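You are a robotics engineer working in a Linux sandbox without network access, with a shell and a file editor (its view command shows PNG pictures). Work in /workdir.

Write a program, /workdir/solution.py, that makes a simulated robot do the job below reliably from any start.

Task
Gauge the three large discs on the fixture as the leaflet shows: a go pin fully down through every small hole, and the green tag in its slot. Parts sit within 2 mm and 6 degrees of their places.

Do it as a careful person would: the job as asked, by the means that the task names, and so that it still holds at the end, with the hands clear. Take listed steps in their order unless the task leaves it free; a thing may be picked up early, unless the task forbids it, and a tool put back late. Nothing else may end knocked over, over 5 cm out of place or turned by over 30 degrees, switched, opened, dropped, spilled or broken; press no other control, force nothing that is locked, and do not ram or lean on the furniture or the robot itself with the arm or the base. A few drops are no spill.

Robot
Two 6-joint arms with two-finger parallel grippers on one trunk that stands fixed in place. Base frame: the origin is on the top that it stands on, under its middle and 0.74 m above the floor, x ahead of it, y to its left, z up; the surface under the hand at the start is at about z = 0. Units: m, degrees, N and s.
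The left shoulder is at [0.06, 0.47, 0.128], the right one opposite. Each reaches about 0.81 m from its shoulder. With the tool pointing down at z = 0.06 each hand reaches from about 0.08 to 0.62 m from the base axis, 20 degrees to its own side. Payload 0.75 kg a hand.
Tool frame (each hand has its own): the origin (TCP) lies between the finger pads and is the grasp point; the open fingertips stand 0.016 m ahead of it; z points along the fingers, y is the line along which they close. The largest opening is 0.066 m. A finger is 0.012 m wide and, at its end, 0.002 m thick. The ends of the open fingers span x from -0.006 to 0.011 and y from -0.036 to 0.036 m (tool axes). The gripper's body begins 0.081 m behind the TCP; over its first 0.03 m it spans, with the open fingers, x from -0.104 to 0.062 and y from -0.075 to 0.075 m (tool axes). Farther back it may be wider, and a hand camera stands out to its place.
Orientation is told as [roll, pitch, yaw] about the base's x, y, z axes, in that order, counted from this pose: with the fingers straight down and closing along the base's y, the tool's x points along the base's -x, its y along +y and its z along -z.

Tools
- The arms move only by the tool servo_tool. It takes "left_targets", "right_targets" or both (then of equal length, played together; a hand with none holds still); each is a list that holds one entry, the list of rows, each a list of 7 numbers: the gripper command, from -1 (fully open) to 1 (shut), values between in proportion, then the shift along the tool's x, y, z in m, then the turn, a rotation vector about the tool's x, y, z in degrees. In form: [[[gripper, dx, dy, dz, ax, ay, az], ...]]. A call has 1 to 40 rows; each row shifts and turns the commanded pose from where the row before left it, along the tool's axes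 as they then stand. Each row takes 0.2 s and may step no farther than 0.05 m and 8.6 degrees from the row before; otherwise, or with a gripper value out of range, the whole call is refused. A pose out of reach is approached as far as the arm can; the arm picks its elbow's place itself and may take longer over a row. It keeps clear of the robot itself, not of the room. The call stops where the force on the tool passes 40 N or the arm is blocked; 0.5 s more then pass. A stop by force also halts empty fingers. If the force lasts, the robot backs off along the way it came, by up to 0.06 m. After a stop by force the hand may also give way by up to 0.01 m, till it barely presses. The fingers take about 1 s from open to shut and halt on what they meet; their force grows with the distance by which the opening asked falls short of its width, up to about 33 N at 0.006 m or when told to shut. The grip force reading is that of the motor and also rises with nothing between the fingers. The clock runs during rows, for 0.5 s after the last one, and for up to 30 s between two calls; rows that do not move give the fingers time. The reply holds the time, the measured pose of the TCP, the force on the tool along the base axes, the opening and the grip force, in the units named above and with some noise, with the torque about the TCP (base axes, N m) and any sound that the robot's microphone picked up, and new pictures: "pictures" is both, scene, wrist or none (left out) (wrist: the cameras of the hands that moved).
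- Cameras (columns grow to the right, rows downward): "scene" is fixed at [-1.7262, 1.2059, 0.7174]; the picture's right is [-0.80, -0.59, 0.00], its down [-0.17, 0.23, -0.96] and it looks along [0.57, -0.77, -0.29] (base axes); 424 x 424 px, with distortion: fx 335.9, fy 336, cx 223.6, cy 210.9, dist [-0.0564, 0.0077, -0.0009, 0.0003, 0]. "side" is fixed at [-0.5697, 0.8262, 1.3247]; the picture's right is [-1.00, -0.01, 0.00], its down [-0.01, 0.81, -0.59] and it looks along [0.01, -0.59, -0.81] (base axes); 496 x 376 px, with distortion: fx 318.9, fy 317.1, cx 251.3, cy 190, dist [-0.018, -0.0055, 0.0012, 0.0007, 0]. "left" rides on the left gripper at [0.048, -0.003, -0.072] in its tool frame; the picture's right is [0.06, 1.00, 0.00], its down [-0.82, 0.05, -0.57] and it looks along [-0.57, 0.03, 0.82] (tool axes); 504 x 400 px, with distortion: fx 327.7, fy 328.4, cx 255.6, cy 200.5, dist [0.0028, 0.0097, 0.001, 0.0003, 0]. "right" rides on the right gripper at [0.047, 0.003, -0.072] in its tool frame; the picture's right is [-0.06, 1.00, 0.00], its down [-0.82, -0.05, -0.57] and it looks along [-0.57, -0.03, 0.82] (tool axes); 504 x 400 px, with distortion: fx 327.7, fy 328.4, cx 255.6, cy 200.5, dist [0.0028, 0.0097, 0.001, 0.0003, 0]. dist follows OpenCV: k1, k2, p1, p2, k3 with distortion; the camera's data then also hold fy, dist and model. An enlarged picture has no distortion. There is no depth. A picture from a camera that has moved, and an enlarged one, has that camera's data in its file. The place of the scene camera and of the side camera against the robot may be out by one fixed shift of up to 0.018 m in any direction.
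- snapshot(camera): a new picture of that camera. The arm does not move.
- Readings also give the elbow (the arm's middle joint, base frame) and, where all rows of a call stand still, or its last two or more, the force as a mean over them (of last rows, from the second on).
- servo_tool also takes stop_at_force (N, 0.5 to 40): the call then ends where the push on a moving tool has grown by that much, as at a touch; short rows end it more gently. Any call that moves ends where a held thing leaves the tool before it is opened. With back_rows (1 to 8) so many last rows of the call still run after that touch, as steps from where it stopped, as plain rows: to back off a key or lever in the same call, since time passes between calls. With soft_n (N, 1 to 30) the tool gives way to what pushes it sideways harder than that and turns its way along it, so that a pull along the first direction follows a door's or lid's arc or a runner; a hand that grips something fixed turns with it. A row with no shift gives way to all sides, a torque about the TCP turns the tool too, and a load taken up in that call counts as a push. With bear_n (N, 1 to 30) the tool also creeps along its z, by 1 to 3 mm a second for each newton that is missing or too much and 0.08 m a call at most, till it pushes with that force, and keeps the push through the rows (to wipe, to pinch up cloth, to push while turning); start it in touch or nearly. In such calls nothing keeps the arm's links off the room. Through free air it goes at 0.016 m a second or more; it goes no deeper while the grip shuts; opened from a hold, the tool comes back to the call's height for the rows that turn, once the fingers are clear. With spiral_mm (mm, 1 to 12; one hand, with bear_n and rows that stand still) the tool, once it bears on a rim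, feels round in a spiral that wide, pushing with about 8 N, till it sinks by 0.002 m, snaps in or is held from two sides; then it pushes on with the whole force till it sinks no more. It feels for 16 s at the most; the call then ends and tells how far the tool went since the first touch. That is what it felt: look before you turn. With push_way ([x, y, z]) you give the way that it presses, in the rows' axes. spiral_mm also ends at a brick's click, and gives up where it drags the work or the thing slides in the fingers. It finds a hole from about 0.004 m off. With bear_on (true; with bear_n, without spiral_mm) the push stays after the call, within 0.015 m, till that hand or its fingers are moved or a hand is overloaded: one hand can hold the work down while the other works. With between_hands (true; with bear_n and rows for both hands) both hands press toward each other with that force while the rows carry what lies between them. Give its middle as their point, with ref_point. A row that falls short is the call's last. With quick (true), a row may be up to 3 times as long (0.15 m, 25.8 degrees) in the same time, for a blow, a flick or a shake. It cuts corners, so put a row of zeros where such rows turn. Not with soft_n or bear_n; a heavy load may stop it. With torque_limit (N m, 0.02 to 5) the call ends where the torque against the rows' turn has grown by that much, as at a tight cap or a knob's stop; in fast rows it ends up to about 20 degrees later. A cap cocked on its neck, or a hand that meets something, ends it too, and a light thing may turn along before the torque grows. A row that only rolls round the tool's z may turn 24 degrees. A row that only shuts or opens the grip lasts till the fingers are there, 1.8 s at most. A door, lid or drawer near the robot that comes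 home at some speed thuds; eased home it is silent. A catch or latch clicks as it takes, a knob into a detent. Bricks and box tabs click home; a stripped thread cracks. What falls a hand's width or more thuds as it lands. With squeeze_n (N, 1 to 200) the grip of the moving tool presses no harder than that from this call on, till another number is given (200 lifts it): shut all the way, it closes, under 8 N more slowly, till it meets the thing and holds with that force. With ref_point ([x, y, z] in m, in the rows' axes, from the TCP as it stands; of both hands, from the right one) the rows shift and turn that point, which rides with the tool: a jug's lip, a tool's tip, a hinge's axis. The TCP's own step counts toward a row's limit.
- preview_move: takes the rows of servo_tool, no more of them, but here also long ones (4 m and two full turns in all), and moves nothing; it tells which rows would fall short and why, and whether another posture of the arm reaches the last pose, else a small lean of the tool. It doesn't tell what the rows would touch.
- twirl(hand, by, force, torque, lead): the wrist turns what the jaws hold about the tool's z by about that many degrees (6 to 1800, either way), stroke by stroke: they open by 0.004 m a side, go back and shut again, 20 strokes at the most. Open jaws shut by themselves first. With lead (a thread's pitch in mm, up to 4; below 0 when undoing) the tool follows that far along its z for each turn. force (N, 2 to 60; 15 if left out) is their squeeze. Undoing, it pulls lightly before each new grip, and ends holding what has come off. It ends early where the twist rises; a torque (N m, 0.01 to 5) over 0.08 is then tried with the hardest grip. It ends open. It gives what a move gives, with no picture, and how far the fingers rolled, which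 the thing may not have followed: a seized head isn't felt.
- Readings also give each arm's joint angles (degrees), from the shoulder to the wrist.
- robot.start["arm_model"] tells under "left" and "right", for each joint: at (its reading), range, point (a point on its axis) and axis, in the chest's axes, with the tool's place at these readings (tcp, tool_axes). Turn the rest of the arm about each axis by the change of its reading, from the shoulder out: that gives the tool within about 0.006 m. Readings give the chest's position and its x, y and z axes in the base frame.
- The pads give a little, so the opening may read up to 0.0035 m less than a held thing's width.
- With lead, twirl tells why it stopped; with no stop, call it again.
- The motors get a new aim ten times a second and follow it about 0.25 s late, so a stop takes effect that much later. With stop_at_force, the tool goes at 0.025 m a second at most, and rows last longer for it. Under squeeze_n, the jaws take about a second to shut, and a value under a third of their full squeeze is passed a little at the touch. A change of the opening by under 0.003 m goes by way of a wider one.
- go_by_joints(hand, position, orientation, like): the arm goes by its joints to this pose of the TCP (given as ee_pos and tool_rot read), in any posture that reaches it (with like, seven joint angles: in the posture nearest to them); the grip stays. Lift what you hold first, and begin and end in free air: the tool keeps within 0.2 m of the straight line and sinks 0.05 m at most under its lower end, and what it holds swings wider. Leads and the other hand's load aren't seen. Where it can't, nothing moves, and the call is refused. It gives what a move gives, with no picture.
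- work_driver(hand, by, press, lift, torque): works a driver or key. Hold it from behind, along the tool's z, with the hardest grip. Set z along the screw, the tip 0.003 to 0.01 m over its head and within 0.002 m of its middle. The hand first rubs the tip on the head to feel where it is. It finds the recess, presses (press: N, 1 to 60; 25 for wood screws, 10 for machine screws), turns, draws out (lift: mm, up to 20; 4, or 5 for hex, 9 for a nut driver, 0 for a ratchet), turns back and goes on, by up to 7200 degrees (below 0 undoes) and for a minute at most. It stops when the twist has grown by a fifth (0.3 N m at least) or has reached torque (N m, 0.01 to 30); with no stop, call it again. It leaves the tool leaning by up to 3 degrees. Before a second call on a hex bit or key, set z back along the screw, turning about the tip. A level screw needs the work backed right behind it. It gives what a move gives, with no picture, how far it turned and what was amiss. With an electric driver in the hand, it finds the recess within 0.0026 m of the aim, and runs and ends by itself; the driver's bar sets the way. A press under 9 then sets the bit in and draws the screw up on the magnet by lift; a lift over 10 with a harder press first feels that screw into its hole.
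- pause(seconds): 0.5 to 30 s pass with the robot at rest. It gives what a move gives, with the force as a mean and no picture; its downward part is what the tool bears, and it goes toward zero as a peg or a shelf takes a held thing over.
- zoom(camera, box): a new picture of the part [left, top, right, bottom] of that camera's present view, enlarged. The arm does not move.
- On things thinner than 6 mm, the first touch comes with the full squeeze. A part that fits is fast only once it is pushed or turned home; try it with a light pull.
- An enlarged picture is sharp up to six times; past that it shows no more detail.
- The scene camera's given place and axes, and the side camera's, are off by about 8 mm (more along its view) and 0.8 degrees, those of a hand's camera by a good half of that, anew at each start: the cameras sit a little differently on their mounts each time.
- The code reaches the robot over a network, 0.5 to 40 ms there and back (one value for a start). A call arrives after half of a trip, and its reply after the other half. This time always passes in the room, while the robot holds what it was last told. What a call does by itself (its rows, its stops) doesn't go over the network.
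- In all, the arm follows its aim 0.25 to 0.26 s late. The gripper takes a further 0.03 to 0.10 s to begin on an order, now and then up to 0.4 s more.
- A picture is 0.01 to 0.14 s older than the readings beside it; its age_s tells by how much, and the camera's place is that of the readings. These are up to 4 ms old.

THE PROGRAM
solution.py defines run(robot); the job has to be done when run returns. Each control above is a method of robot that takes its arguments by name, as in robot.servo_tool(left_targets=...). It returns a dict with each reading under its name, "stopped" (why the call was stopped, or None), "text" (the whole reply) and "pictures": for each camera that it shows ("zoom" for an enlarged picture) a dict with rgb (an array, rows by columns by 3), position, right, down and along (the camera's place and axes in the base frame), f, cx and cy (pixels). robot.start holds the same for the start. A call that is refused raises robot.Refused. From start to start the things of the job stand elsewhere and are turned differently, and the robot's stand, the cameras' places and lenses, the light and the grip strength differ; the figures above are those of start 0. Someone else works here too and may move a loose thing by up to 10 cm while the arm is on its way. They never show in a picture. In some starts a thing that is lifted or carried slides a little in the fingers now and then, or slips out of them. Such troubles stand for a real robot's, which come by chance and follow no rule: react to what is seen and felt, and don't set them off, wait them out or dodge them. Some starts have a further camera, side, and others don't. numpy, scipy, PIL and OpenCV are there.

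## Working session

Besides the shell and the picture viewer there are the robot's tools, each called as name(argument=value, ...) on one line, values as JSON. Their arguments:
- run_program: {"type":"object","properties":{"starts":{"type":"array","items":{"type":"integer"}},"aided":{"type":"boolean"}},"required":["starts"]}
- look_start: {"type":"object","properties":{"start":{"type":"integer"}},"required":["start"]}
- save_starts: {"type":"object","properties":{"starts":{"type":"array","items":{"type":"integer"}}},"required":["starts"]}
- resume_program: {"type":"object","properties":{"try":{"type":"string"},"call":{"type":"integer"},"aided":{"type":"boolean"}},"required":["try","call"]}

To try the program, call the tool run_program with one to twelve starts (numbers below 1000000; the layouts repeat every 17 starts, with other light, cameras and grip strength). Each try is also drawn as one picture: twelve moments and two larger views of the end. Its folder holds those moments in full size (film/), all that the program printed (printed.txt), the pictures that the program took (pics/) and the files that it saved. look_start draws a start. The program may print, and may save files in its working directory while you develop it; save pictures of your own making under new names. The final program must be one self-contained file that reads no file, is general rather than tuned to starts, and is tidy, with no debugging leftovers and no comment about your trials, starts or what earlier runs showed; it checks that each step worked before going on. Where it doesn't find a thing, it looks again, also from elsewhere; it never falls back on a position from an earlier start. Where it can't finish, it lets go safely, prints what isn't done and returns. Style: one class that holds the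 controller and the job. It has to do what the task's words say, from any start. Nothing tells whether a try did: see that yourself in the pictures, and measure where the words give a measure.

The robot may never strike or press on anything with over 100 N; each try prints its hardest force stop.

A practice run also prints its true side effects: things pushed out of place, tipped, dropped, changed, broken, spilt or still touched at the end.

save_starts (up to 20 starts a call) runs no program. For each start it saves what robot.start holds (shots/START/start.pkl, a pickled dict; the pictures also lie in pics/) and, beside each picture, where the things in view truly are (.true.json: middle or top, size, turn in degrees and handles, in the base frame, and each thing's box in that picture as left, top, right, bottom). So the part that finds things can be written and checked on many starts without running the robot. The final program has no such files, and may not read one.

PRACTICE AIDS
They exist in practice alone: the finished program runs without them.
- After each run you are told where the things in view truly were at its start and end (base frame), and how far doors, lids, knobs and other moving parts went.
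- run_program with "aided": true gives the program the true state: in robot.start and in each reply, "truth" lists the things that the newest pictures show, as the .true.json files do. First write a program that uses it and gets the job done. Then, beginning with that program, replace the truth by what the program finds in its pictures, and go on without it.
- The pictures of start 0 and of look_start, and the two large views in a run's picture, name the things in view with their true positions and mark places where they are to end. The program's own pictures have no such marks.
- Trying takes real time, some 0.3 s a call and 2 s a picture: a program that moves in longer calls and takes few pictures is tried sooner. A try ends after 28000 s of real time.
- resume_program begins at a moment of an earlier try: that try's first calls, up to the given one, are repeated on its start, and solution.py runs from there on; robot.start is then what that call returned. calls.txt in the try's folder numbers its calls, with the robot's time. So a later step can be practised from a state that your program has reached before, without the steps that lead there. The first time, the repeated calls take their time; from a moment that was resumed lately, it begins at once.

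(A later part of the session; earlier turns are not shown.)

```bash
cd /workdir && wc src/b_job.py && sed -n 1,430p src/b_job.py
```

```text
  819  5214 45005 src/b_job.py


# ---------------------------------------------------------------- the job

# How each part is handled. The point pinched lies at height, and by back towards the hand; under is how high
# its middle is when it lies flat. headings and lean are the hand's, in the part's frame. width is the part's;
# opening and release are the fingers' before the pick and after letting go, and clear is how far over the
# grip they are free of the part. After a turn by period it looks the same again. It sits depth deep in its
# seat, has that much play across the fingers, and stays put in them up to that push.
STYLES = {
    "disc": SimpleNamespace(
        height=5.5, back=0.0, under=2.5, headings=range(-180, 180, 10), lean=5, width=2 * DISC_RADIUS,
        opening=62.0, release=56.0, clear=18.0, period=120, depth=SPIGOT_TOP - NEST_TOP, play=2.0, push=12.0),
    "pin": SimpleNamespace(
        height=36.0, back=0.0, under=5.5, headings=range(-180, 180, 10), lean=25, width=2 * HANDLE_RADIUS,
        opening=26.0, release=20.0, clear=32.0, period=10, depth=SHANK_LENGTH, play=0.3, push=9.0),
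    "tag": SimpleNamespace(
        height=36.0, back=16.0, under=28.0, headings=(-90, 90), lean=20, width=2 * TAG_HALF_THICK,
        opening=24.0, release=10.0, clear=36.0, period=180, depth=SLOT_TOP - SLOT_FLOOR, play=0.03, push=9.0),
    "fallen tag": SimpleNamespace(
        height=36.0, back=0.0, under=1.5, headings=(0, 180), lean=25, width=2 * TAG_HALF_WIDTH,
        opening=OPEN, release=60.0, clear=30.0, period=180, depth=SLOT_TOP - SLOT_FLOOR, play=1.0, push=8.0),
}
BENCH = np.array([(0, 0, 1, 0.0)])
# The robot's pole and the feet of its arms.
TRUNK = [drum((-15, 0), 0, 80, 48), drum((-15, 0), 0, 1000, 30)] + [
    drum((60, y), 0, top, radius) for y in (-470, 470) for top, radius in ((84, 110), (150, 45))]
DETOUR = np.array([-0.6, -1.6, -1.2, 1.2, -1.2, 1.2])
WOBBLE = np.array([1.2, 1.2, 1.2, 0.5, 0.5, 0.5])
CLEAR_HEIGHT = 90.0
BEARING_FORCE = 10.5
AWKWARD = 5.0
MOST_TRIES, MOST_PUTS = 40, 10
BENCH_GRID = np.stack(np.meshgrid(np.arange(0, 480, 10), np.arange(-500, 501, 10), [0.0]), -1)[:, :, 0]
# How a held part may have moved in the fingers: pivoted, slid along its axis, slid aside.
SLIPS = sorted(product(range(-30, 31, 6), range(-4, 13, 4), [0]), key=norm)
SIDE_SLIPS = list(product(range(-20, 21, 10), range(-4, 13, 4), (-8, -4, 4, 8)))
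HEIGHTS = [pose((0, 0, height)) for height in (0, 4, 8, 13)]
SLANTS = [np.eye(4)] + [pose(turn=(*(slant * towards(way)), 0)) for slant in (22, 48) for way in range(0, 360, 45)]
RESTS = {"disc": SLANTS + [pose(turn=(*(70 * towards(way)), 0)) for way in range(0, 360, 20)],
         "pin": [upright((0, 0), 0, way) @ pose(turn=(0, slant, 0)) for slant in range(0, 181, 30)
                 for way in range(0, 360, 15 if slant % 180 else 360)],
         "tag": [slant @ upright((0, 0), 0, way) @ pose(turn=(0, 90, 0)) for slant in SLANTS for way in range(0, 180, 15)]
         + [upright((0, 0), 0, way) @ pose(turn=(edge, 0, 0)) for edge in (0, 90) for way in range(0, 180, 15)]}
SEARCH_POINTS = {"stand": ((190, 300), (80, 280), (300, 320), (280, 440), (200, 180)),
                 "rack": ((200, -290), (80, -280), (310, -300), (280, -440), (200, -180)),
                 "fixture": ((210, 0), (130, 0), (290, 0), (210, 90), (210, -90))}


def read_pose(reading, hand):
    tool = pose(1000 * np.array(reading[hand + "_ee_pos"]))
    tool[:3, :3] = Rotation.from_euler("xyz", reading[hand + "_tool_rot"], True).as_matrix() * (-1, 1, -1)
    return tool


def cheapest(options):
    return min(options, key=lambda option: option[0], default=(np.inf, None))


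class GaugeJob:
    """Controls the arms, one at a time, and does the job.

    Each arm has a Kalman filter. Its state is the errors of the six joints, of the shoulder's
    place (3) and of the hand's pose (6), then place and turn of each station as that arm sees it.
    """

    def __init__(self, robot):
        self.robot, self.reading = robot, robot.start
        spread = np.r_[[2.5] * 6, [5.0] * 3, WOBBLE, [100.0] * 9]
        self.arms = left, right = [
            SimpleNamespace(name=hand, shoulder=np.array([60, SIDE[hand] * 470, 128.0]), state=np.zeros(24),
                            doubt=np.diag(spread ** 2), aim=read_pose(robot.start, hand), trim=np.zeros(6),
                            opening=OPEN, mount=None, held=None, gripped=None, looked_from=None) for hand in HANDS]
        self.arm = left
        self.stations = self.fixture, self.rack, self.stand = [
            SimpleNamespace(name=name, states=np.arange(3) + 15 + 3 * index) for index, name in enumerate(PLATES)]
        self.bare = np.zeros(BENCH_GRID.shape[:2], np.uint8)
        self.parts, self.failed_grips = [], []
        for peg, nest in zip(PEGS, NESTS):
            self.add_part("disc", left, self.stand, upright(peg, PEG_SEAT), upright(nest, NEST_TOP))
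            for hole in hole_places(nest):
                self.add_part("pin", right, self.rack, upright(RACK_HOLES[len(self.every("pin"))], RACK_FLOOR),
                              upright(hole, NEST_TOP + DISC_HEIGHT - SHANK_LENGTH))
        self.add_part("tag", left, self.stand, upright(TAG_HOLDER, TAG_HOLDER_FLOOR), upright(SLOT, SLOT_FLOOR))

    def add_part(self, kind, arm, home, at, seat):
        """Note a part, in the order of the job. Its pose is in the frame of its home: a station or an arm."""
        self.parts.append(SimpleNamespace(
            name=f"{kind} {len(self.every(kind)) + 1}", number=len(self.parts), kind=kind, style=STYLES[kind],
            arm=arm, home=home, pose=at, seat=seat, turn_known=False, astray=False, tries=0, puts=0, stalls=[]))

    def every(self, kind):
        return [part for part in self.parts if part.kind == kind]

    def free_arms(self):
        return [arm for arm in self.arms if arm.held is None]

    def is_placed(self, part):
        return any(part.home is station for station in self.stations)

    # ------------------------------------------------------------ where things truly are

    def joints(self):
        return inverse(self.arm, read_pose(self.reading, self.arm.name))

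    def tool(self, state=None):
        error = self.arm.state if state is None else state
        return pose(error[6:9]) @ forward(self.arm, self.joints() + error[:6]) @ pose(error[9:12], error[12:15])

    def joints_for(self, tool):
        """The joint readings at which the tool truly has that pose."""
        error = self.arm.state
        return inverse(self.arm, pose(-error[6:9]) @ tool @ inv(pose(error[9:12], error[12:15]))) - error[:6]

    def camera(self, state=None):
        return self.tool(state) @ self.arm.mount

    def place_of(self, station, state=None):
        x, y, yaw = (self.arm.state if state is None else state)[station.states]
        return upright((x, y), 0, yaw)

    def pose_of(self, part):
        return (self.tool() if part.home is self.arm else self.place_of(part.home)) @ part.pose

    def width(self):
        return 1000 * self.reading[self.arm.name + "_gripper_width"]

    def bearing_force(self):
        """How hard the hand seems to press down; friction alone makes it up to 6 N."""
        return self.reading[self.arm.name + "_force"][2]

    def forget(self, travel):
        """The farther the arm has moved, the less the last picture tells about its error."""
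        arm, kept = self.arm, np.exp(-(travel + 2.0) / 150)
        joints, local = np.arange(6), np.arange(9, 15)
        arm.state[local] *= kept
        arm.doubt[local] *= kept
        arm.doubt[:, local] *= kept
        arm.doubt[local, local] += (1 - kept ** 2) * WOBBLE ** 2
        arm.doubt[joints, joints] += (1 - kept) * 0.05 ** 2

    def learn(self, station, fit, pivot):
        """Kalman step: take in the pose at which the hand camera has seen a station."""
        def miss(state):
            return twist(inv(fit.pose @ pivot) @ inv(self.camera(state)) @ self.place_of(station, state) @ pivot)
        arm, state = self.arm, self.arm.state
        if station is not self.fixture:
            arm.doubt[station.states, station.states] += 3.0 ** 2
        noise = fit.covariance + np.diag([0.05] * 3 + [0.08] * 3) ** 2
        for _ in range(3):
            error = miss(state)
            rates = np.transpose([(miss(state + nudge) - error) / 0.01 for nudge in 0.01 * np.eye(len(state))])
            gain = arm.doubt @ rates.T @ inv(rates @ arm.doubt @ rates.T + noise)
            state = arm.state - gain @ (error + rates @ (arm.state - state))
        rest = np.eye(len(state)) - gain @ rates
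        arm.state, arm.doubt = state, rest @ arm.doubt @ rest.T + gain @ noise @ gain.T

    def obstacles(self, without):
        """The solids of the bench, the stations and the parts on them, but for one part."""
        shapes = [placed(station_shape(station.name), self.place_of(station)) for station in self.stations]
        shapes += [placed(PART_SHAPES[part.kind](np.full(3, 100.0)), self.pose_of(part)) for part in self.parts
                   if part is not without and self.is_placed(part)]
        return [BENCH] + [solid for shape in shapes for solid in shape[1]]

    def strain(self, tool, opening=OPEN):
        """A cost that passes 1 where a joint is at its limit or the hand at the robot's trunk."""
        q = self.joints_for(tool) + self.arm.trim
        room = gaps(carry(forward(self.arm, q), hand_points(opening)), TRUNK)
        return np.exp(-np.r_[q - JOINT_LOW, JOINT_HIGH - q, room - 8] / 6).sum()

    def intrusion(self, tool):
        """A cost that grows as the hand reaches behind the fixture, where the leaflet leans."""
        fixture = self.place_of(self.fixture)[:3, 3]
        x, y, z = (carry(tool, GRIPPER_BODY) - fixture).T
        return fixture.any() * max(np.minimum(x - 0.7 * z - 50, 350 - np.abs(y)).max(), 0) / 25

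    # ------------------------------------------------------------ moving

    def drive(self, aims):
        """Play one row for each commanded pose. Tells whether all were played out."""
        arm = self.arm
        for first in range(0, len(aims), 40):
            rows, told, before = [], arm.aim, read_pose(self.reading, arm.name)
            for aim in aims[first:first + 40]:
                step = twist(inv(told) @ aim)
                shift, turn = step[:3].round(1), step[3:].round(2)
                told = told @ pose(shift, turn)
                rows.append(np.r_[1 - 2 * arm.opening / OPEN, shift / 1000, turn].tolist())
            self.reading, arm.aim = self.robot.servo_tool(**{arm.name + "_targets": [rows]}), told
            after = read_pose(self.reading, arm.name)
            self.forget(norm(twist(inv(before) @ after) * (1, 1, 1, 3, 3, 3)))
            if self.reading["stopped"] or "out of reach" in self.reading["text"]:
                arm.aim = after
                return False
        return True

    def glide(self, aims, pace=35.0, rest=1):
        """Go through commanded poses in straight lines."""
        path = [self.arm.aim]
        for aim in aims:
            start = path[-1]
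            step = twist(inv(start) @ aim)
            count = int(max(norm(step[:3]) / pace, norm(step[3:]) / 8)) + 1
            path += [start @ pose(*np.split(step * (k + 1) / count, 2)) for k in range(count)]
        return self.drive(path[1:] + path[-1:] * rest)

    def move(self, *tools):
        return self.glide([forward(self.arm, self.joints_for(tool) + self.arm.trim) for tool in tools])

    def travel(self, goal):
        """Go to a pose over the top of all things, with the wrist turning the way its joints allow."""
        lowest = np.vstack([hand_points(OPEN)] + ([self.arm.held.pose[:3, 3]] if self.arm.held else []))
        ends = [raised(end, max(CLEAR_HEIGHT - carry(end, lowest)[:, 2].min(), 0)) for end in (self.tool(), goal)]
        joints = np.linspace(*map(self.joints_for, ends), 6)[1:-1]
        between = [forward(self.arm, q + self.arm.state[:6]) for q in joints]
        for tool, point in zip(between, np.linspace(ends[0][:3, 3], ends[1][:3, 3], 6)[1:]):
            tool[:3, 3] = point
        return self.move(ends[0], *between, ends[1], goal) or norm(twist(inv(goal) @ self.tool())) < 30

    def settle(self, goal, within, point=PINCH, tries=8):
        """Land on a pose until a point of the tool is within (level, upright, turn) of its place.

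        Every joint arrives from the same side each time, so that its friction repeats.
        Tells whether the way was free."""
        arm = self.arm
        for attempt in range(tries):
            tool = self.tool()
            off = carry(tool, point) - carry(goal, point)
            errors = np.array([norm(off[:2]), abs(off[2]), norm(twist(inv(goal) @ tool)[3:])])
            if np.all(errors < np.array(within) * (1 + attempt / tries)):
                break
            q = self.joints_for(goal)
            aims = [forward(arm, q + arm.trim + share * DETOUR) for share in (0.5, 1, 1, 0.66, 0.33, 0)]
            if not self.glide(aims) or self.bearing_force() > BEARING_FORCE:
                return False
            arm.trim = np.clip(arm.trim + max(0.8 / (attempt + 1), 0.35) * (q - self.joints()), -3, 3)
        return True

    def ease(self, goal, point=PINCH, stride=8.0, push=BEARING_FORCE):
        """Bring a point of the tool straight up or down to a goal, in steps that put its drift right.

        The steps shorten as the hand begins to bear, and end at that push. Gives the height over the goal."""
        arm, off = self.arm, goal - carry(self.tool(), point)
        way, aims = np.sign(off[2]), []
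        if way > 0:
            # Friction changes sides when the arm begins to rise; take that up before it moves.
            q, lever = inverse(arm, arm.aim), norm(goal[:2] - arm.shoulder[:2])
            q[[1, 2, 4]] = (self.joints() + arm.trim)[[1, 2, 4]] + (-0.15 - lever / 310, -0.8, 0.25)
            aims = [forward(arm, q)]
        for _ in range(int(1.5 * abs(off[2]) / stride) + 4):
            length = min(way * off[2] + 1, stride * np.clip((push - self.bearing_force()) / 4.5, 0.3, 1))
            step = pose(np.r_[np.clip(0.5 * off[:2], -3, 3), way * length])
            played = self.glide(aims + [step @ (aims or [arm.aim])[0]], pace=5, rest=0)
            aims, off = [], goal - carry(self.tool(), point)
            if not played or way * off[2] < 1 or self.bearing_force() > push:
                break
        return -off[2]

    def rise(self, by):
        self.ease(carry(self.tool(), PINCH) + (0, 0, by))

    def set_fingers(self, opening):
        self.arm.opening = opening
        self.drive([self.arm.aim] * 2)

    def park(self):
        side = SIDE[self.arm.name]
        for _ in range(3):
            if self.travel(hand_pose((215, side * 410, 190), -side * 30, 0)):
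                break

    def change_to(self, arm):
        if arm is not self.arm:
            self.park()
            self.holds()
            self.arm = arm

    # ------------------------------------------------------------ looking

    def fit_mount(self):
        """Find from the outline of the open fingers how the camera sits on the hand."""
        arm = self.arm
        picture = self.robot.snapshot(camera=arm.name)["pictures"][arm.name]
        told = pose(1000 * np.array(picture["position"]))
        told[:3, :3] = Rotation.from_matrix(np.c_[picture["right"], picture["down"], picture["along"]]).as_matrix()
        told = inv(read_pose(self.reading, arm.name)) @ told
        outlines = [finger_outline(self.width(), side) for side in (1, -1)]
        shape = [stroke(a, b, 0, 0.02, 1.0) for corners in outlines for a, b in zip(corners, corners[1:])], []
        view = make_view(picture)
        starts = [slide_onto(view, shape, raised(inv(told), depth), 40) for depth in range(-12, 13, 6)]
        fit = max((fit_shape([view], shape, at, [6, 6, 8, 0.5, 0.5, 0.5], told, (10, 5, 3, 2), inv(told))
                   for at in starts), key=lambda fit: fit.share)
        arm.mount = inv(fit.pose)
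        return fit.share > 0.8

    def calibrate(self):
        """Fit the camera's mount; where the fingers don't stand out, try against another background."""
        side = SIDE[self.arm.name]
        for x, y in ((215, 410), (330, 440), (240, 540), (180, 300)):
            self.travel(hand_pose((x, side * y, 190), -side * 30, 0))
            if self.fit_mount():
                return
        raise RuntimeError(f"the {self.arm.name} hand's camera doesn't show its fingers")

    def views(self, focus=None, radius=32.0):
        """The hand camera's picture and, with a point to focus on, an enlarged one round it."""
        arm = self.arm
        arm.looked_from = self.tool()[:3, 3]
        views = [make_view(self.robot.snapshot(camera=arm.name)["pictures"][arm.name])]
        if focus is not None:
            point = carry(inv(self.camera()), focus)
            size = np.array(views[0].free.shape[::-1])
            half = size * np.clip(radius * views[0].focal[0] / max(point[2], 1) / size[0], 0.1, 0.4)
            middle = np.clip(project(views[0], point), half, size - half)
            box = np.r_[middle - half, middle + half].round().astype(int).tolist()
            views.append(make_view(self.robot.zoom(camera=arm.name, box=box)["pictures"]["zoom"]))
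        for view in views:
            for side in (1, -1):
                corners = finger_outline(self.width(), side)
                corners = np.vstack([corners, corners[-1] + (-25, 0, -25), corners[-1] + (-25, side * 90, -25),
                                     corners[0] + (5, side * 50, 0)])
                cover(view, project(view, carry(inv(arm.mount), corners)).round().astype(np.int32))
        return views

    def survey(self, point, distance):
        """Look at a point from high up, and note where the bench is bare."""
        self.travel(self.viewpoint(point, distance))
        views = self.views()
        seen = colours(views[0], project(views[0], carry(inv(self.camera()), BENCH_GRID)))
        self.bare[seen.free] = seen.bench[seen.free]
        return views

    def part_shape(self, part, at):
        edges, solids = PART_SHAPES[part.kind](inv(at)[:3, 3])
        return edges[:2] if part.kind == "disc" and not part.turn_known else edges, solids

    def scene(self, station, at, without=None):
        """The shape of a station with its parts; what the hand holds, or lies astray, may hide it."""
        edges, solids = station_shape(station.name)
        for part in self.parts:
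            if part is not without and part.home is station:
                shape = placed(self.part_shape(part, at @ part.pose), part.pose)
                edges, solids = edges + ([] if part.astray else shape[0]), solids + shape[1]
            elif part is not without and part is self.arm.held:
                seen = inv(self.arm.mount) @ part.pose
                solids += [solid - (0, 0, 0, 1.2) for solid in placed(self.part_shape(part, seen), inv(at) @ seen)[1]]
        return edges, solids

    def fit_station(self, station, views, at, reach):
        """Fit a station from a first guess. Gives the fit and the pivot of its covariance."""
        if reach:
            at = slide_onto(views[0], self.scene(station, at), at, reach)
        pivot = inv(at) @ inv(self.arm.mount) @ pose((0, 0, 30))
        doubt = [8.0] * 3 + [4.0] * 3 if reach else [3.0] * 3 + [1.2] * 3
        rough = fit_shape(views[:1], self.scene(station, at), at, doubt, pivot, (12, 8, 4) if reach else (8, 4)).pose
        return fit_shape(views, self.scene(station, rough), rough, doubt, pivot, (3, 2), at), pivot

    def track(self, station, views):
        """Find a station near where it is expected and learn from that."""
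        at = inv(self.camera()) @ self.place_of(station)
        fit, pivot = max((self.fit_station(station, views, at, reach) for reach in (0, 40)),
                         key=lambda found: found[0].count * found[0].share)
        if fit.share < 0.62 or fit.count < 50:
            return False
        self.learn(station, fit, pivot)
        return True

    def viewpoint(self, target, distance):
        """A comfortable pose from which the hand camera sees a point between and over the fingertips."""
        radial, options = bearing(target - self.arm.shoulder), []
        for lean in range(-30, 35, 5):
            for askew in range(-60, 61, 20):
                tool = hand_pose((0, 0, 0), radial + askew, lean)
                tool = pose(target - carry(tool @ self.arm.mount, (0, -0.15 * distance, distance))) @ tool
                outside = max(tool[0, 3] - max(target[0], 240), abs(tool[1, 3]) - 560, 0)
                options.append((self.strain(tool) + self.intrusion(tool) + (lean + outside) / 100
                                + abs(askew) / 500, tool))
        return cheapest(options)[1]

    def stand_off(self, tool, point, height):
        """The pose that much higher from which the hand camera sees a point in the same direction."""
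        way = (tool @ self.arm.mount)[:3, 3] - point
        return pose(np.r_[way[:2] / max(way[2], 0.7 * norm(way[:2])), 1] * height) @ tool

    def find(self, station):
        """Search the bench for a station. One that was seen before can't have turned far."""
        known = self.arm.state[station.states]
        points = [tuple(known[:2])] * int(known.any()) + list(SEARCH_POINTS[station.name])
        while points:
            xy = points.pop(0)
            views, camera = self.survey(np.r_[xy, 15.0], 310), self.camera()
            guesses = [guess for guess in plate_candidates(views[0], camera, station.name, xy)
                       if not known.any() or abs(wrap(bearing(guess[:, 0]) - known[2])) <= 45]
            fits = [self.fit_station(station, views, inv(camera) @ guess, 24) for guess in guesses]
            if not fits:
                continue
            fit, pivot = max(fits, key=lambda found: found[0].count * found[0].share)
            place = camera @ fit.pose
            if fit.share > 0.62 and fit.count > 180 and tilt(place) < 12:
                self.arm.state[station.states] = (*place[:2, 3], bearing(place[:, 0]))
                self.arm.doubt[station.states, station.states] += 100.0 ** 2
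                self.learn(station, fit, pivot)
                for arm in self.arms:
                    if station is not self.fixture or not arm.state[station.states].any():
                        arm.state[station.states] = self.arm.state[station.states]
                return
            if norm(guesses[0][:2, 3] - xy) > 30 and isinstance(xy, tuple):
                points.insert(0, guesses[0][:2, 3])
        raise RuntimeError(f"the {station.name} was not found")

    def measure(self, part, views):
        """Measure how a disc is turned on its station, or how deep another part sits. Tells if it is there."""
        station = inv(self.camera()) @ self.place_of(part.home)
        solids, fits = self.scene(part.home, station, part)[1], []
        for change in DISC_TURNS if part.kind == "disc" else HEIGHTS:
            guess = part.pose @ change
            edges, own = PART_SHAPES[part.kind](inv(station @ guess)[:3, 3])
            fits.append(fit_shape(views, (edges, own + [solid @ guess for solid in solids]), station @ guess,
                                  [0.4, 0.4, 1, 1, 1, 6 if part.kind == "disc" else 1], reaches=(5, 3, 2)))
        fit = max(fits, key=lambda fit: fit.share + 0.08 * (fit is fits[0]))
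        if fit.share > 0.55:
            part.pose, part.turn_known = inv(station) @ fit.pose, True
        return fit.share > 0.55

    def fit_slip(self, views, turn, slide, aside):
        """The cost and the fit of the held part, supposing that it has pivoted and slid by about that much."""
        arm, part, play = self.arm, self.arm.held, self.arm.held.style.play
        pinch = pose(PINCH, (0, bearing(arm.gripped[[2, 0], 2]), 0))
        pivot = inv(arm.gripped) @ pinch @ pose((aside, 0, slide))
        at = expected = inv(arm.mount) @ pinch @ pose(turn=(0, turn, 0)) @ inv(pivot)
```

```bash
cd /workdir && sed -n 430,830p src/b_job.py
```

```text
        at = expected = inv(arm.mount) @ pinch @ pose(turn=(0, turn, 0)) @ inv(pivot)
        doubt = [2 if aside else 0.5 + abs(turn) / 40, play / 3, 3 if slide or aside else 0.5,
                 play, 4 if part.stalls or slide or aside else 1.5, play]
        for used, reaches in ((views[:1], (8, 4)), (views, (4, 2))):
            fit = fit_shape(used, self.part_shape(part, at), at, doubt, pivot, reaches, expected)
            at = fit.pose
        return -merit(fit) + abs(turn) / 3 + 8 * bool(turn) + 8 * bool(slide) + 35 * bool(aside), fit

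    def fit_held(self, views):
        """Measure how the held part sits in the fingers. The worse it fits as it was gripped, the more is tried."""
        arm, part, fits = self.arm, self.arm.held, []
        for slips, surprise, misses in ((SLIPS[:1], 3, 0.1), (SLIPS[1:], 10, 0.25), (SIDE_SLIPS, 0, 0)):
            fits += [self.fit_slip(views, *slip) for slip in slips]
            fit = cheapest(fits)[1]
            if fit.surprise < surprise and fit.misses <= misses * fit.count:
                break
        if fit.misses > 0.5 * fit.count:
            return False
        part.pose = arm.mount @ fit.pose
        if fit is not fits[0][1]:
            arm.gripped = part.pose
        return True

    # ------------------------------------------------------------ finding a lost part

    def blank_others(self, part, views):
        """Get the bearings in these views, and mask the known parts; of a disc only the bore, as another may lean on it."""
        for station in self.stations:
            self.track(station, views)
        for view in views:
            for other in self.parts:
                if other is not part and self.is_placed(other):
                    body = BODIES[other.kind] * ((0.35, 0.35, 1) if other.kind == "disc" else 1)
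                    cover(view, silhouette(view, carry(inv(self.camera()) @ self.pose_of(other), body)))
            view.patches = green_patches(view)

    def fit_stray(self, part, views, guesses, reach):
        """The score and the pose of the best fit of a stray part within reach of these guesses."""
        camera, body, middle, rough = self.camera(), BODIES[part.kind], MIDDLES[part.kind][:3, 3], []
        for at in inv(camera) @ guesses:
            shape = self.part_shape(part, at)
            at = slide_onto(views[0], shape, at, int(reach * views[0].focal[0] / norm(at[:3, 3])))
            rough.append((judge(views[0], part.kind, shape, at), at))
        solids, tried, fits = self.obstacles(part), [], []
        for _, at in sorted(rough, key=lambda found: -found[0])[:300]:
            if len(tried) < 30 and all(norm(twist(inv(at) @ other)) > 6 for other in tried):
                tried.append(at)
                score, at = fit_loose(views, part.kind, self.part_shape(part, at), at)
                sunk = -gaps(carry(camera @ at, np.vstack([middle, 0.6 * body + 0.4 * middle])), solids).min()
                afloat = gaps(carry(camera @ at, body), solids).min()
                fits.append((score - 0.04 * max(sunk - 3, afloat - 8, 0), camera @ at))
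        return max(fits, key=lambda fit: fit[0], default=(0.0, None))

    def spot(self, part, views, around, radius):
        """Look round a point for a part, wherever its colour shows and in any way that it may lie."""
        self.blank_others(part, views)
        ticks = np.arange(-radius, radius + 1, 8 if part.kind == "pin" else 16)
        ground, guesses = np.array([(around[0] + x, around[1] + y, 0) for x in ticks for y in ticks]), []
        for station in self.stations:
            *halves, top = PLATES[station.name]
            ground[np.all(np.abs(carry(inv(self.place_of(station)), ground)[:, :2]) < halves, 1), 2] = top
        for rest in RESTS[part.kind] @ inv(MIDDLES[part.kind]):
            seeds = ground - (0, 0, min(carry(rest, BODIES[part.kind])[:, 2].min(), rest[2, 3]))
            seen = colours(views[0], project(views[0], carry(inv(self.camera()), seeds)))
            likely = seen.free & ~seen.bench if part.kind == "disc" else seen.green
            guesses += [pose(seed) @ rest for seed in seeds[likely]]
        return self.fit_stray(part, views, np.reshape(guesses, (-1, 4, 4)), 10)

    def search(self, part):
        """Look for a lost part on the way that it went since the last picture, then farther and farther off."""
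        start, end = self.arm.looked_from[:2], part.pose[:2, 3]
        elsewhere = [np.array([x, y]) for x in (70, 190, 310) for y in range(-390, 391, 130)]
        for xy in [0.7 * start + 0.3 * end, end] + sorted(elsewhere, key=lambda xy: norm(2 * xy - start - end)):
            if norm(xy - self.arm.shoulder[:2]) > 620:
                self.change_to(min(self.free_arms(), key=lambda arm: norm(xy - arm.shoulder[:2])))
            self.arm.opening, part.turn_known = OPEN, False
            score, at = self.spot(part, self.survey(np.r_[xy, 15.0], 290), xy, 192)
            if score > 0.4:
                middle = (at @ MIDDLES[part.kind])[:3, 3]
                self.travel(self.viewpoint(middle, 220))
                score, at = self.spot(part, self.views(middle, 55), middle, 16)
                if score > 0.48:
                    return self.adopt(part, at)
        raise RuntimeError(f"{part.name} was lost and not found again")

    def adopt(self, part, at):
        """Note where a lost part lies and which arm is to take it. One among the racked pins waits till last."""
        part.home = min(self.stations, key=lambda station: gaps(
            carry(inv(self.place_of(station)) @ at, BODIES[part.kind]), station_shape(station.name)[1]).min())
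        part.pose, part.astray, part.turn_known = inv(self.place_of(part.home)) @ at, True, True
        if part.kind == "tag":
            part.style = STYLES["fallen tag" if abs(at[2, 0]) > 0.5 else "tag"]
        looking, options = self.arm, []
        for self.arm in self.free_arms():
            options.append((self.plan_grip(part)[0], self.arm))
        self.arm, part.arm = looking, cheapest(options)[1]
        racked = [pin for pin in self.every("pin") if pin.home is self.rack and not pin.astray]
        if part.kind == "pin" and part.home is self.rack and racked:
            last = racked[-1]
            part.pose, part.arm, last.pose, last.arm = last.pose, last.arm, part.pose, part.arm
            part.astray, last.astray = False, True

    # ------------------------------------------------------------ handling the parts

    def best_turn(self, part, in_hand, solids):
        """The cost and the pose of a part's seat, turned as suits the arm when the part is held so."""
        options, fixture, opening = [], self.place_of(self.fixture), part.style.release
        lean = bearing(-in_hand[[2, 0], 2])
        blind = max(-25 - lean, lean - 55, 0)
        for turn in range(0, 360, part.style.period):
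            seat = part.seat @ pose(turn=(0, 0, turn))
            tool = fixture @ seat @ inv(in_hand)
            liked = (bearing(tool[:3, 3] - self.arm.shoulder) - SIDE[self.arm.name] * 90) / 2
            askew = wrap(bearing(tool[:, 1]) - 90 - liked)
            if abs(askew) <= 100 and blind < 8:
                options.append((self.strain(tool, opening) + self.strain(raised(tool, 60)) + (askew / 80) ** 2 + blind
                                + crowding(carry(tool, hand_points(opening)), solids) + self.intrusion(tool), seat))
        return cheapest(options)

    def grip_choices(self, part):
        """Leans, and poses of the tool in the part's frame. A stray part may also be taken by the very fingertips."""
        style, source = part.style, self.pose_of(part)
        for lean, heading in product(range(-180, 180, 5) if part.astray else range(-20, 50, 5), style.headings):
            grip = hand_pose((*(-style.back * towards(heading)), style.height), heading, lean)
            tool = source @ grip
            eye = (grip @ self.arm.mount)[:3, 3]
            blind = part.astray and part.kind == "disc" and np.sign(source[2, 2]) * eye[2] < 0.5 * norm(eye)
            if tilt(tool) > 122 and not blind:
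                yield lean, grip
                too_deep = (source @ MIDDLES[part.kind])[2, 3] - style.under - carry(tool, FINGERTIPS)[:, 2].min()
                if part.astray and too_deep > 0:
                    yield lean, inv(source) @ raised(tool, too_deep)

    def plan_grip(self, part):
        """The cost and the grip that best suits both pick and seat, or else serves to lay the part down anew."""
        style, source, solids, options, seating = part.style, self.pose_of(part), self.obstacles(part), [], {}
        for lean, grip in self.grip_choices(part):
            tool = source @ grip
            askew = wrap(bearing(tool[:, 1]) - 90 - bearing(tool[:3, 3] - self.arm.shoulder))
            if abs(askew) > 100 and not part.astray:
                continue
            alike = lean if part.kind == "pin" else len(options)
            if alike not in seating:
                cost = self.best_turn(part, inv(grip), solids)[0]
                seating[alike] = cost + ((lean - style.lean) / 30) ** 2 if cost < AWKWARD else AWKWARD + abs(lean) / 30
            cost = (2 * self.strain(tool, style.opening) + crowding(carry(tool, hand_points(style.opening)), solids)
                    + seating[alike] + (askew / 130) ** 2)
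            if part.astray:
                shallow = norm(carry(grip, PINCH) - (0, 0, style.height)) - style.back
                cost += self.intrusion(tool) + shallow / 10 + 4 * crowding(carry(tool, GRIPPER_BODY), solids)
                cost += sum(2 * np.exp(-norm(self.joints_for(tool) - q) / 40) for q in self.failed_grips)
            options.append((cost, grip))
        return cheapest(options)

    def grips(self, style):
        return max(style.width - 3.6, 0.3 * style.width) < self.width() < style.width + 2

    def holds(self):
        """Tell by the opening whether the part is still in the fingers; if not, note it as lost."""
        part = self.arm.held
        if part and not self.grips(part.style):
            self.lose(part)
        return self.arm.held is not None

    def lose(self, part):
        part.pose, part.home, part.arm, self.arm.held = self.pose_of(part), None, self.arm, None

    def verify(self, part):
        """Measure a part on its station, from here or else from farther off; if it isn't there, note it as lost."""
        for distance in (0, 190, 260):
            target = self.pose_of(part)[:3, 3]
            if distance:
                self.travel(self.viewpoint(target, distance))
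            views = self.views(target if distance or part.kind == "disc" else None)
            if self.track(part.home, views) and self.measure(part, views):
                return
        self.lose(part)

    def follow(self, part):
        """Measure anew where a stray part lies. Tells whether it still lies much as before."""
        before = self.pose_of(part)
        views = self.views((before @ MIDDLES[part.kind])[:3, 3], 55)
        self.blank_others(part, views)
        score, at = self.fit_stray(part, views, [before], 12)
        if score < 0.42 or tilt(inv(before) @ at) > 30:
            return False
        part.pose = inv(self.place_of(part.home)) @ at
        return True

    def sight(self, part):
        """Look at a part that is to be picked. Tells whether all is as expected."""
        if part.astray:
            return self.follow(part)
        views = self.views()
        if not self.track(part.home, views):
            self.find(part.home)
            return False
        if part.kind == "disc" and not part.turn_known:
            if not self.measure(part, views):
                self.verify(part)
            return False
        return True

    def pick(self, part):
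        """Make one try at gripping a part and lifting it."""
        arm, style, grip = self.arm, part.style, self.plan_grip(part)[1]
        if grip is None:
            raise RuntimeError(f"{part.name} lies where it can't be gripped")

        def goal(height=0.0):
            return raised(self.pose_of(part) @ grip, height)

        self.failed_grips.append(self.joints_for(goal()))
        arm.opening = OPEN
        if not (self.travel(self.stand_off(goal(30), self.pose_of(part)[:3, 3], 35)) and self.sight(part)):
            return
        arm.opening = style.opening
        if not (self.move(goal(65), goal(style.clear)) and self.settle(goal(style.clear), (2.5, 4, 1.5))
                and self.sight(part) and self.settle(goal(style.clear), (2.5, 4, 1.5))):
            return
        # Round a stray part the fingertips go on, more slowly, till they feel the ground.
        depth, stride, short = (-2.0, 4.5, 7) if part.astray else (0.0, 8.0, 3)
        if self.ease(carry(goal(depth), PINCH), stride=stride) < short:
            self.set_fingers(0)
            if self.grips(style):
                if part.astray:
                    self.follow(part)
                else:
                    self.track(part.home, self.views())
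                # The pads centre the part and square it up; only its place between them is free.
                off = twist(pose(-PINCH) @ inv(self.tool()) @ goal() @ pose(PINCH))
                part.pose = arm.gripped = pose(PINCH + off[:3] * (1, 0, 1), (0, off[4], 0)) @ inv(grip @ pose(PINCH))
                part.home, part.astray, part.puts, part.stalls = arm, False, 0, []
                arm.held, self.failed_grips = part, []
                self.rise(13)
                return
            self.set_fingers(style.opening)
        self.rise(style.clear)
        if not part.astray:
            self.verify(part)

    def lay_down(self, part):
        """Let go of the held part on a bare spot of the bench, turned so that a better grip is to be had."""
        solids, hand, options = self.obstacles(part), hand_points(part.style.release), []
        corners = carry(part.pose, np.vstack([BODIES[part.kind], (0, 0, 0)]))
        shoulder = self.arms[part.kind != "disc"].shoulder
        room = 10 * cv2.distanceTransform(np.pad(self.bare, 1), cv2.DIST_L2, 5)[1:-1, 1:-1]
        unfit = (np.exp((55 - room) / 10) + ((norm(BENCH_GRID - shoulder, axis=2) - 340) / 120) ** 2
                 + np.exp((norm(BENCH_GRID - self.arm.shoulder, axis=2) - 600) / 25)
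                 + np.exp((150 - BENCH_GRID[..., 0]) / 30))
        for cost, spot in sorted(zip(unfit.ravel(), BENCH_GRID.reshape(-1, 3).tolist()))[:60:10]:
            axis = (0, 0, 1) if part.kind == "disc" else (*towards(bearing(spot - shoulder)), 0)
            for heading in range(0, 360, 15):
                for lean in range(-60, 80, 5):
                    tool = hand_pose(spot, heading, lean)
                    tool = raised(tool, -min(carry(tool, corners)[:, 2].min(), carry(tool, hand)[:, 2].min(),
                                             carry(tool, GRIPPER_BODY)[:, 2].min() - 8))
                    fall, facing = carry(tool, corners)[:, 2].min(), (tool @ part.pose)[:3, 2] @ axis
                    # A disc only has to be well past its edge to tip face up.
                    gain = 2 * facing + 12 * np.clip(facing, 0, 0.33) * (part.kind == "disc")
                    options.append((cost + 2 * self.strain(tool) + self.intrusion(tool) + fall / 10 - gain
                                    + crowding(carry(tool, hand), solids[1:]), tool))
        tool = cheapest(options)[1]
        if self.travel(raised(tool, 20)) and self.settle(raised(tool, 20), (6, 5, 2)):
            self.ease(carry(tool, PINCH), stride=5.0, push=8.0)
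            self.set_fingers(OPEN)
            self.lose(part)
            self.arm.looked_from = part.pose[:3, 3]
            self.rise(30)

    def hover(self, seat):
        """Look at the held part and its seat, and bring the one just over the other."""
        part = self.arm.held
        views = self.views(self.pose_of(part)[:3, 3])
        if not self.fit_held(views):
            return False
        if not self.track(self.fixture, views):
            self.find(self.fixture)
            return False
        before = self.parts[part.number - 1]
        if before.kind == "disc" and len(part.stalls) > 1:
            self.measure(before, views)
        goal = raised(self.place_of(self.fixture) @ seat @ inv(part.pose), part.style.depth + 4.5)
        height = self.tool()[2, 3] - goal[2, 3]
        if height > 10 and not self.move(raised(goal, height), raised(goal, 10), goal):
            return False
        return self.settle(goal, (1.5, 2, 1) if height > 10 else (0.6, 1.5, 0.8), part.pose[:3, 3])

    def insert(self, part, seat):
        """Bring the held part into its seat. Tells whether it went all the way down."""
        arm, style = self.arm, part.style
        aside = pose((*(min(0.12 * len(part.stalls), 0.7) * towards(137 * len(part.stalls))), 0)) @ seat
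        mouth = raised(self.place_of(self.fixture) @ seat, style.depth)
        if (self.travel(self.stand_off(mouth @ inv(part.pose), mouth[:3, 3], 42))
                and self.hover(aside) and self.hover(aside)):
            self.ease(carry(self.place_of(self.fixture), aside[:3, 3]), part.pose[:3, 3], 3.0, style.push)
        height = self.pose_of(part)[2, 3] - mouth[2, 3]
        if height < 2.5 - style.depth:
            return True
        if self.bearing_force() > 7:
            if part.stalls and abs(height - part.stalls[-1]) < 1.2 and 1.5 < abs(height) < 12:
                # Twice stopped at the same wrong height: it sits that much higher or lower in the fingers.
                part.pose = arm.gripped = part.pose @ pose((0, 0, -height))
            part.stalls.append(height)
        self.rise(max(-height, 0) + 6)
        return False

    def put(self, part):
        """Make one try at seating the held part. Where this grip won't do, lay the part down for another."""
        style, (cost, seat) = part.style, self.best_turn(part, part.pose, self.obstacles(part))
        part.puts += 1
        if cost > 1.5 * AWKWARD or part.puts > MOST_PUTS:
            return self.lay_down(part)
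        if not self.insert(part, seat):
            return
        target = carry(self.place_of(self.fixture), seat[:3, 3])
        self.set_fingers(style.release)
        part.home, part.pose, self.arm.held = self.fixture, seat, None
        self.rise(style.clear - 6)
        self.arm.opening = OPEN
        aside = self.tool() @ pose((0, 40 if part.kind == "tag" else 0, 0))
        self.move(raised(self.tool(), 10), raised(self.tool(), 25), self.stand_off(aside, target, 25))
        self.verify(part)

    def is_seated(self, part):
        if part.home is not self.fixture:
            return False
        off = inv(part.seat) @ part.pose
        turned = part.kind != "pin" and abs(wrap(bearing(off[:, 0]), part.style.period)) > 2.5
        return norm(off[:3, 3]) < 2 and tilt(off) < 5 and not turned

    # ------------------------------------------------------------ the whole job

    def get_ready(self):
        """Calibrate both hand cameras, find the stations, and settle in which order the rack is emptied."""
        left, right = self.arms
        for arm in self.arms:
            self.change_to(arm)
            self.calibrate()
        for arm, station in ((right, self.fixture), (right, self.rack), (left, self.fixture), (left, self.stand)):
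            self.change_to(arm)
            self.find(station)
        rack = self.place_of(self.rack)
        holes = sorted(RACK_HOLES, key=lambda xy: norm(carry(rack, (*xy, 0)) - right.shoulder))
        for pin, xy in zip(self.every("pin"), holes):
            pin.pose = upright(xy, RACK_FLOOR)

    def advance(self, part):
        """Take the next step with a part: search for it, pick it or put it."""
        self.change_to(part.arm)
        if part.home is None:
            self.search(part)
        elif part.home is not part.arm:
            self.pick(part)
            if part.astray:
                self.lose(part)
        elif self.holds():
            self.put(part)
        self.holds()

    def stand_clear(self):
        """Lay down what is still held, and take both hands away."""
        for arm in self.arms:
            self.change_to(arm)
            for _ in range(3):
                if self.holds():
                    self.lay_down(arm.held)
        self.park()

    def unseated(self):
        return [part for part in self.parts if not self.is_seated(part)]

    def work(self):
        try:
            self.get_ready()
            while self.unseated():
                part = self.unseated()[0]
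                if part.tries == MOST_TRIES:
                    raise RuntimeError(f"{part.name} could not be seated")
                part.tries += 1
                self.advance(part)
            print("Done: three discs, nine pins and the tag are seated.")
        except (RuntimeError, self.robot.Refused) as trouble:
            print(f"Stopped: {trouble}. Not done: {', '.join(part.name for part in self.unseated())}.")
        finally:
            self.stand_clear()


def run(robot):
    GaugeJob(robot).work()
```

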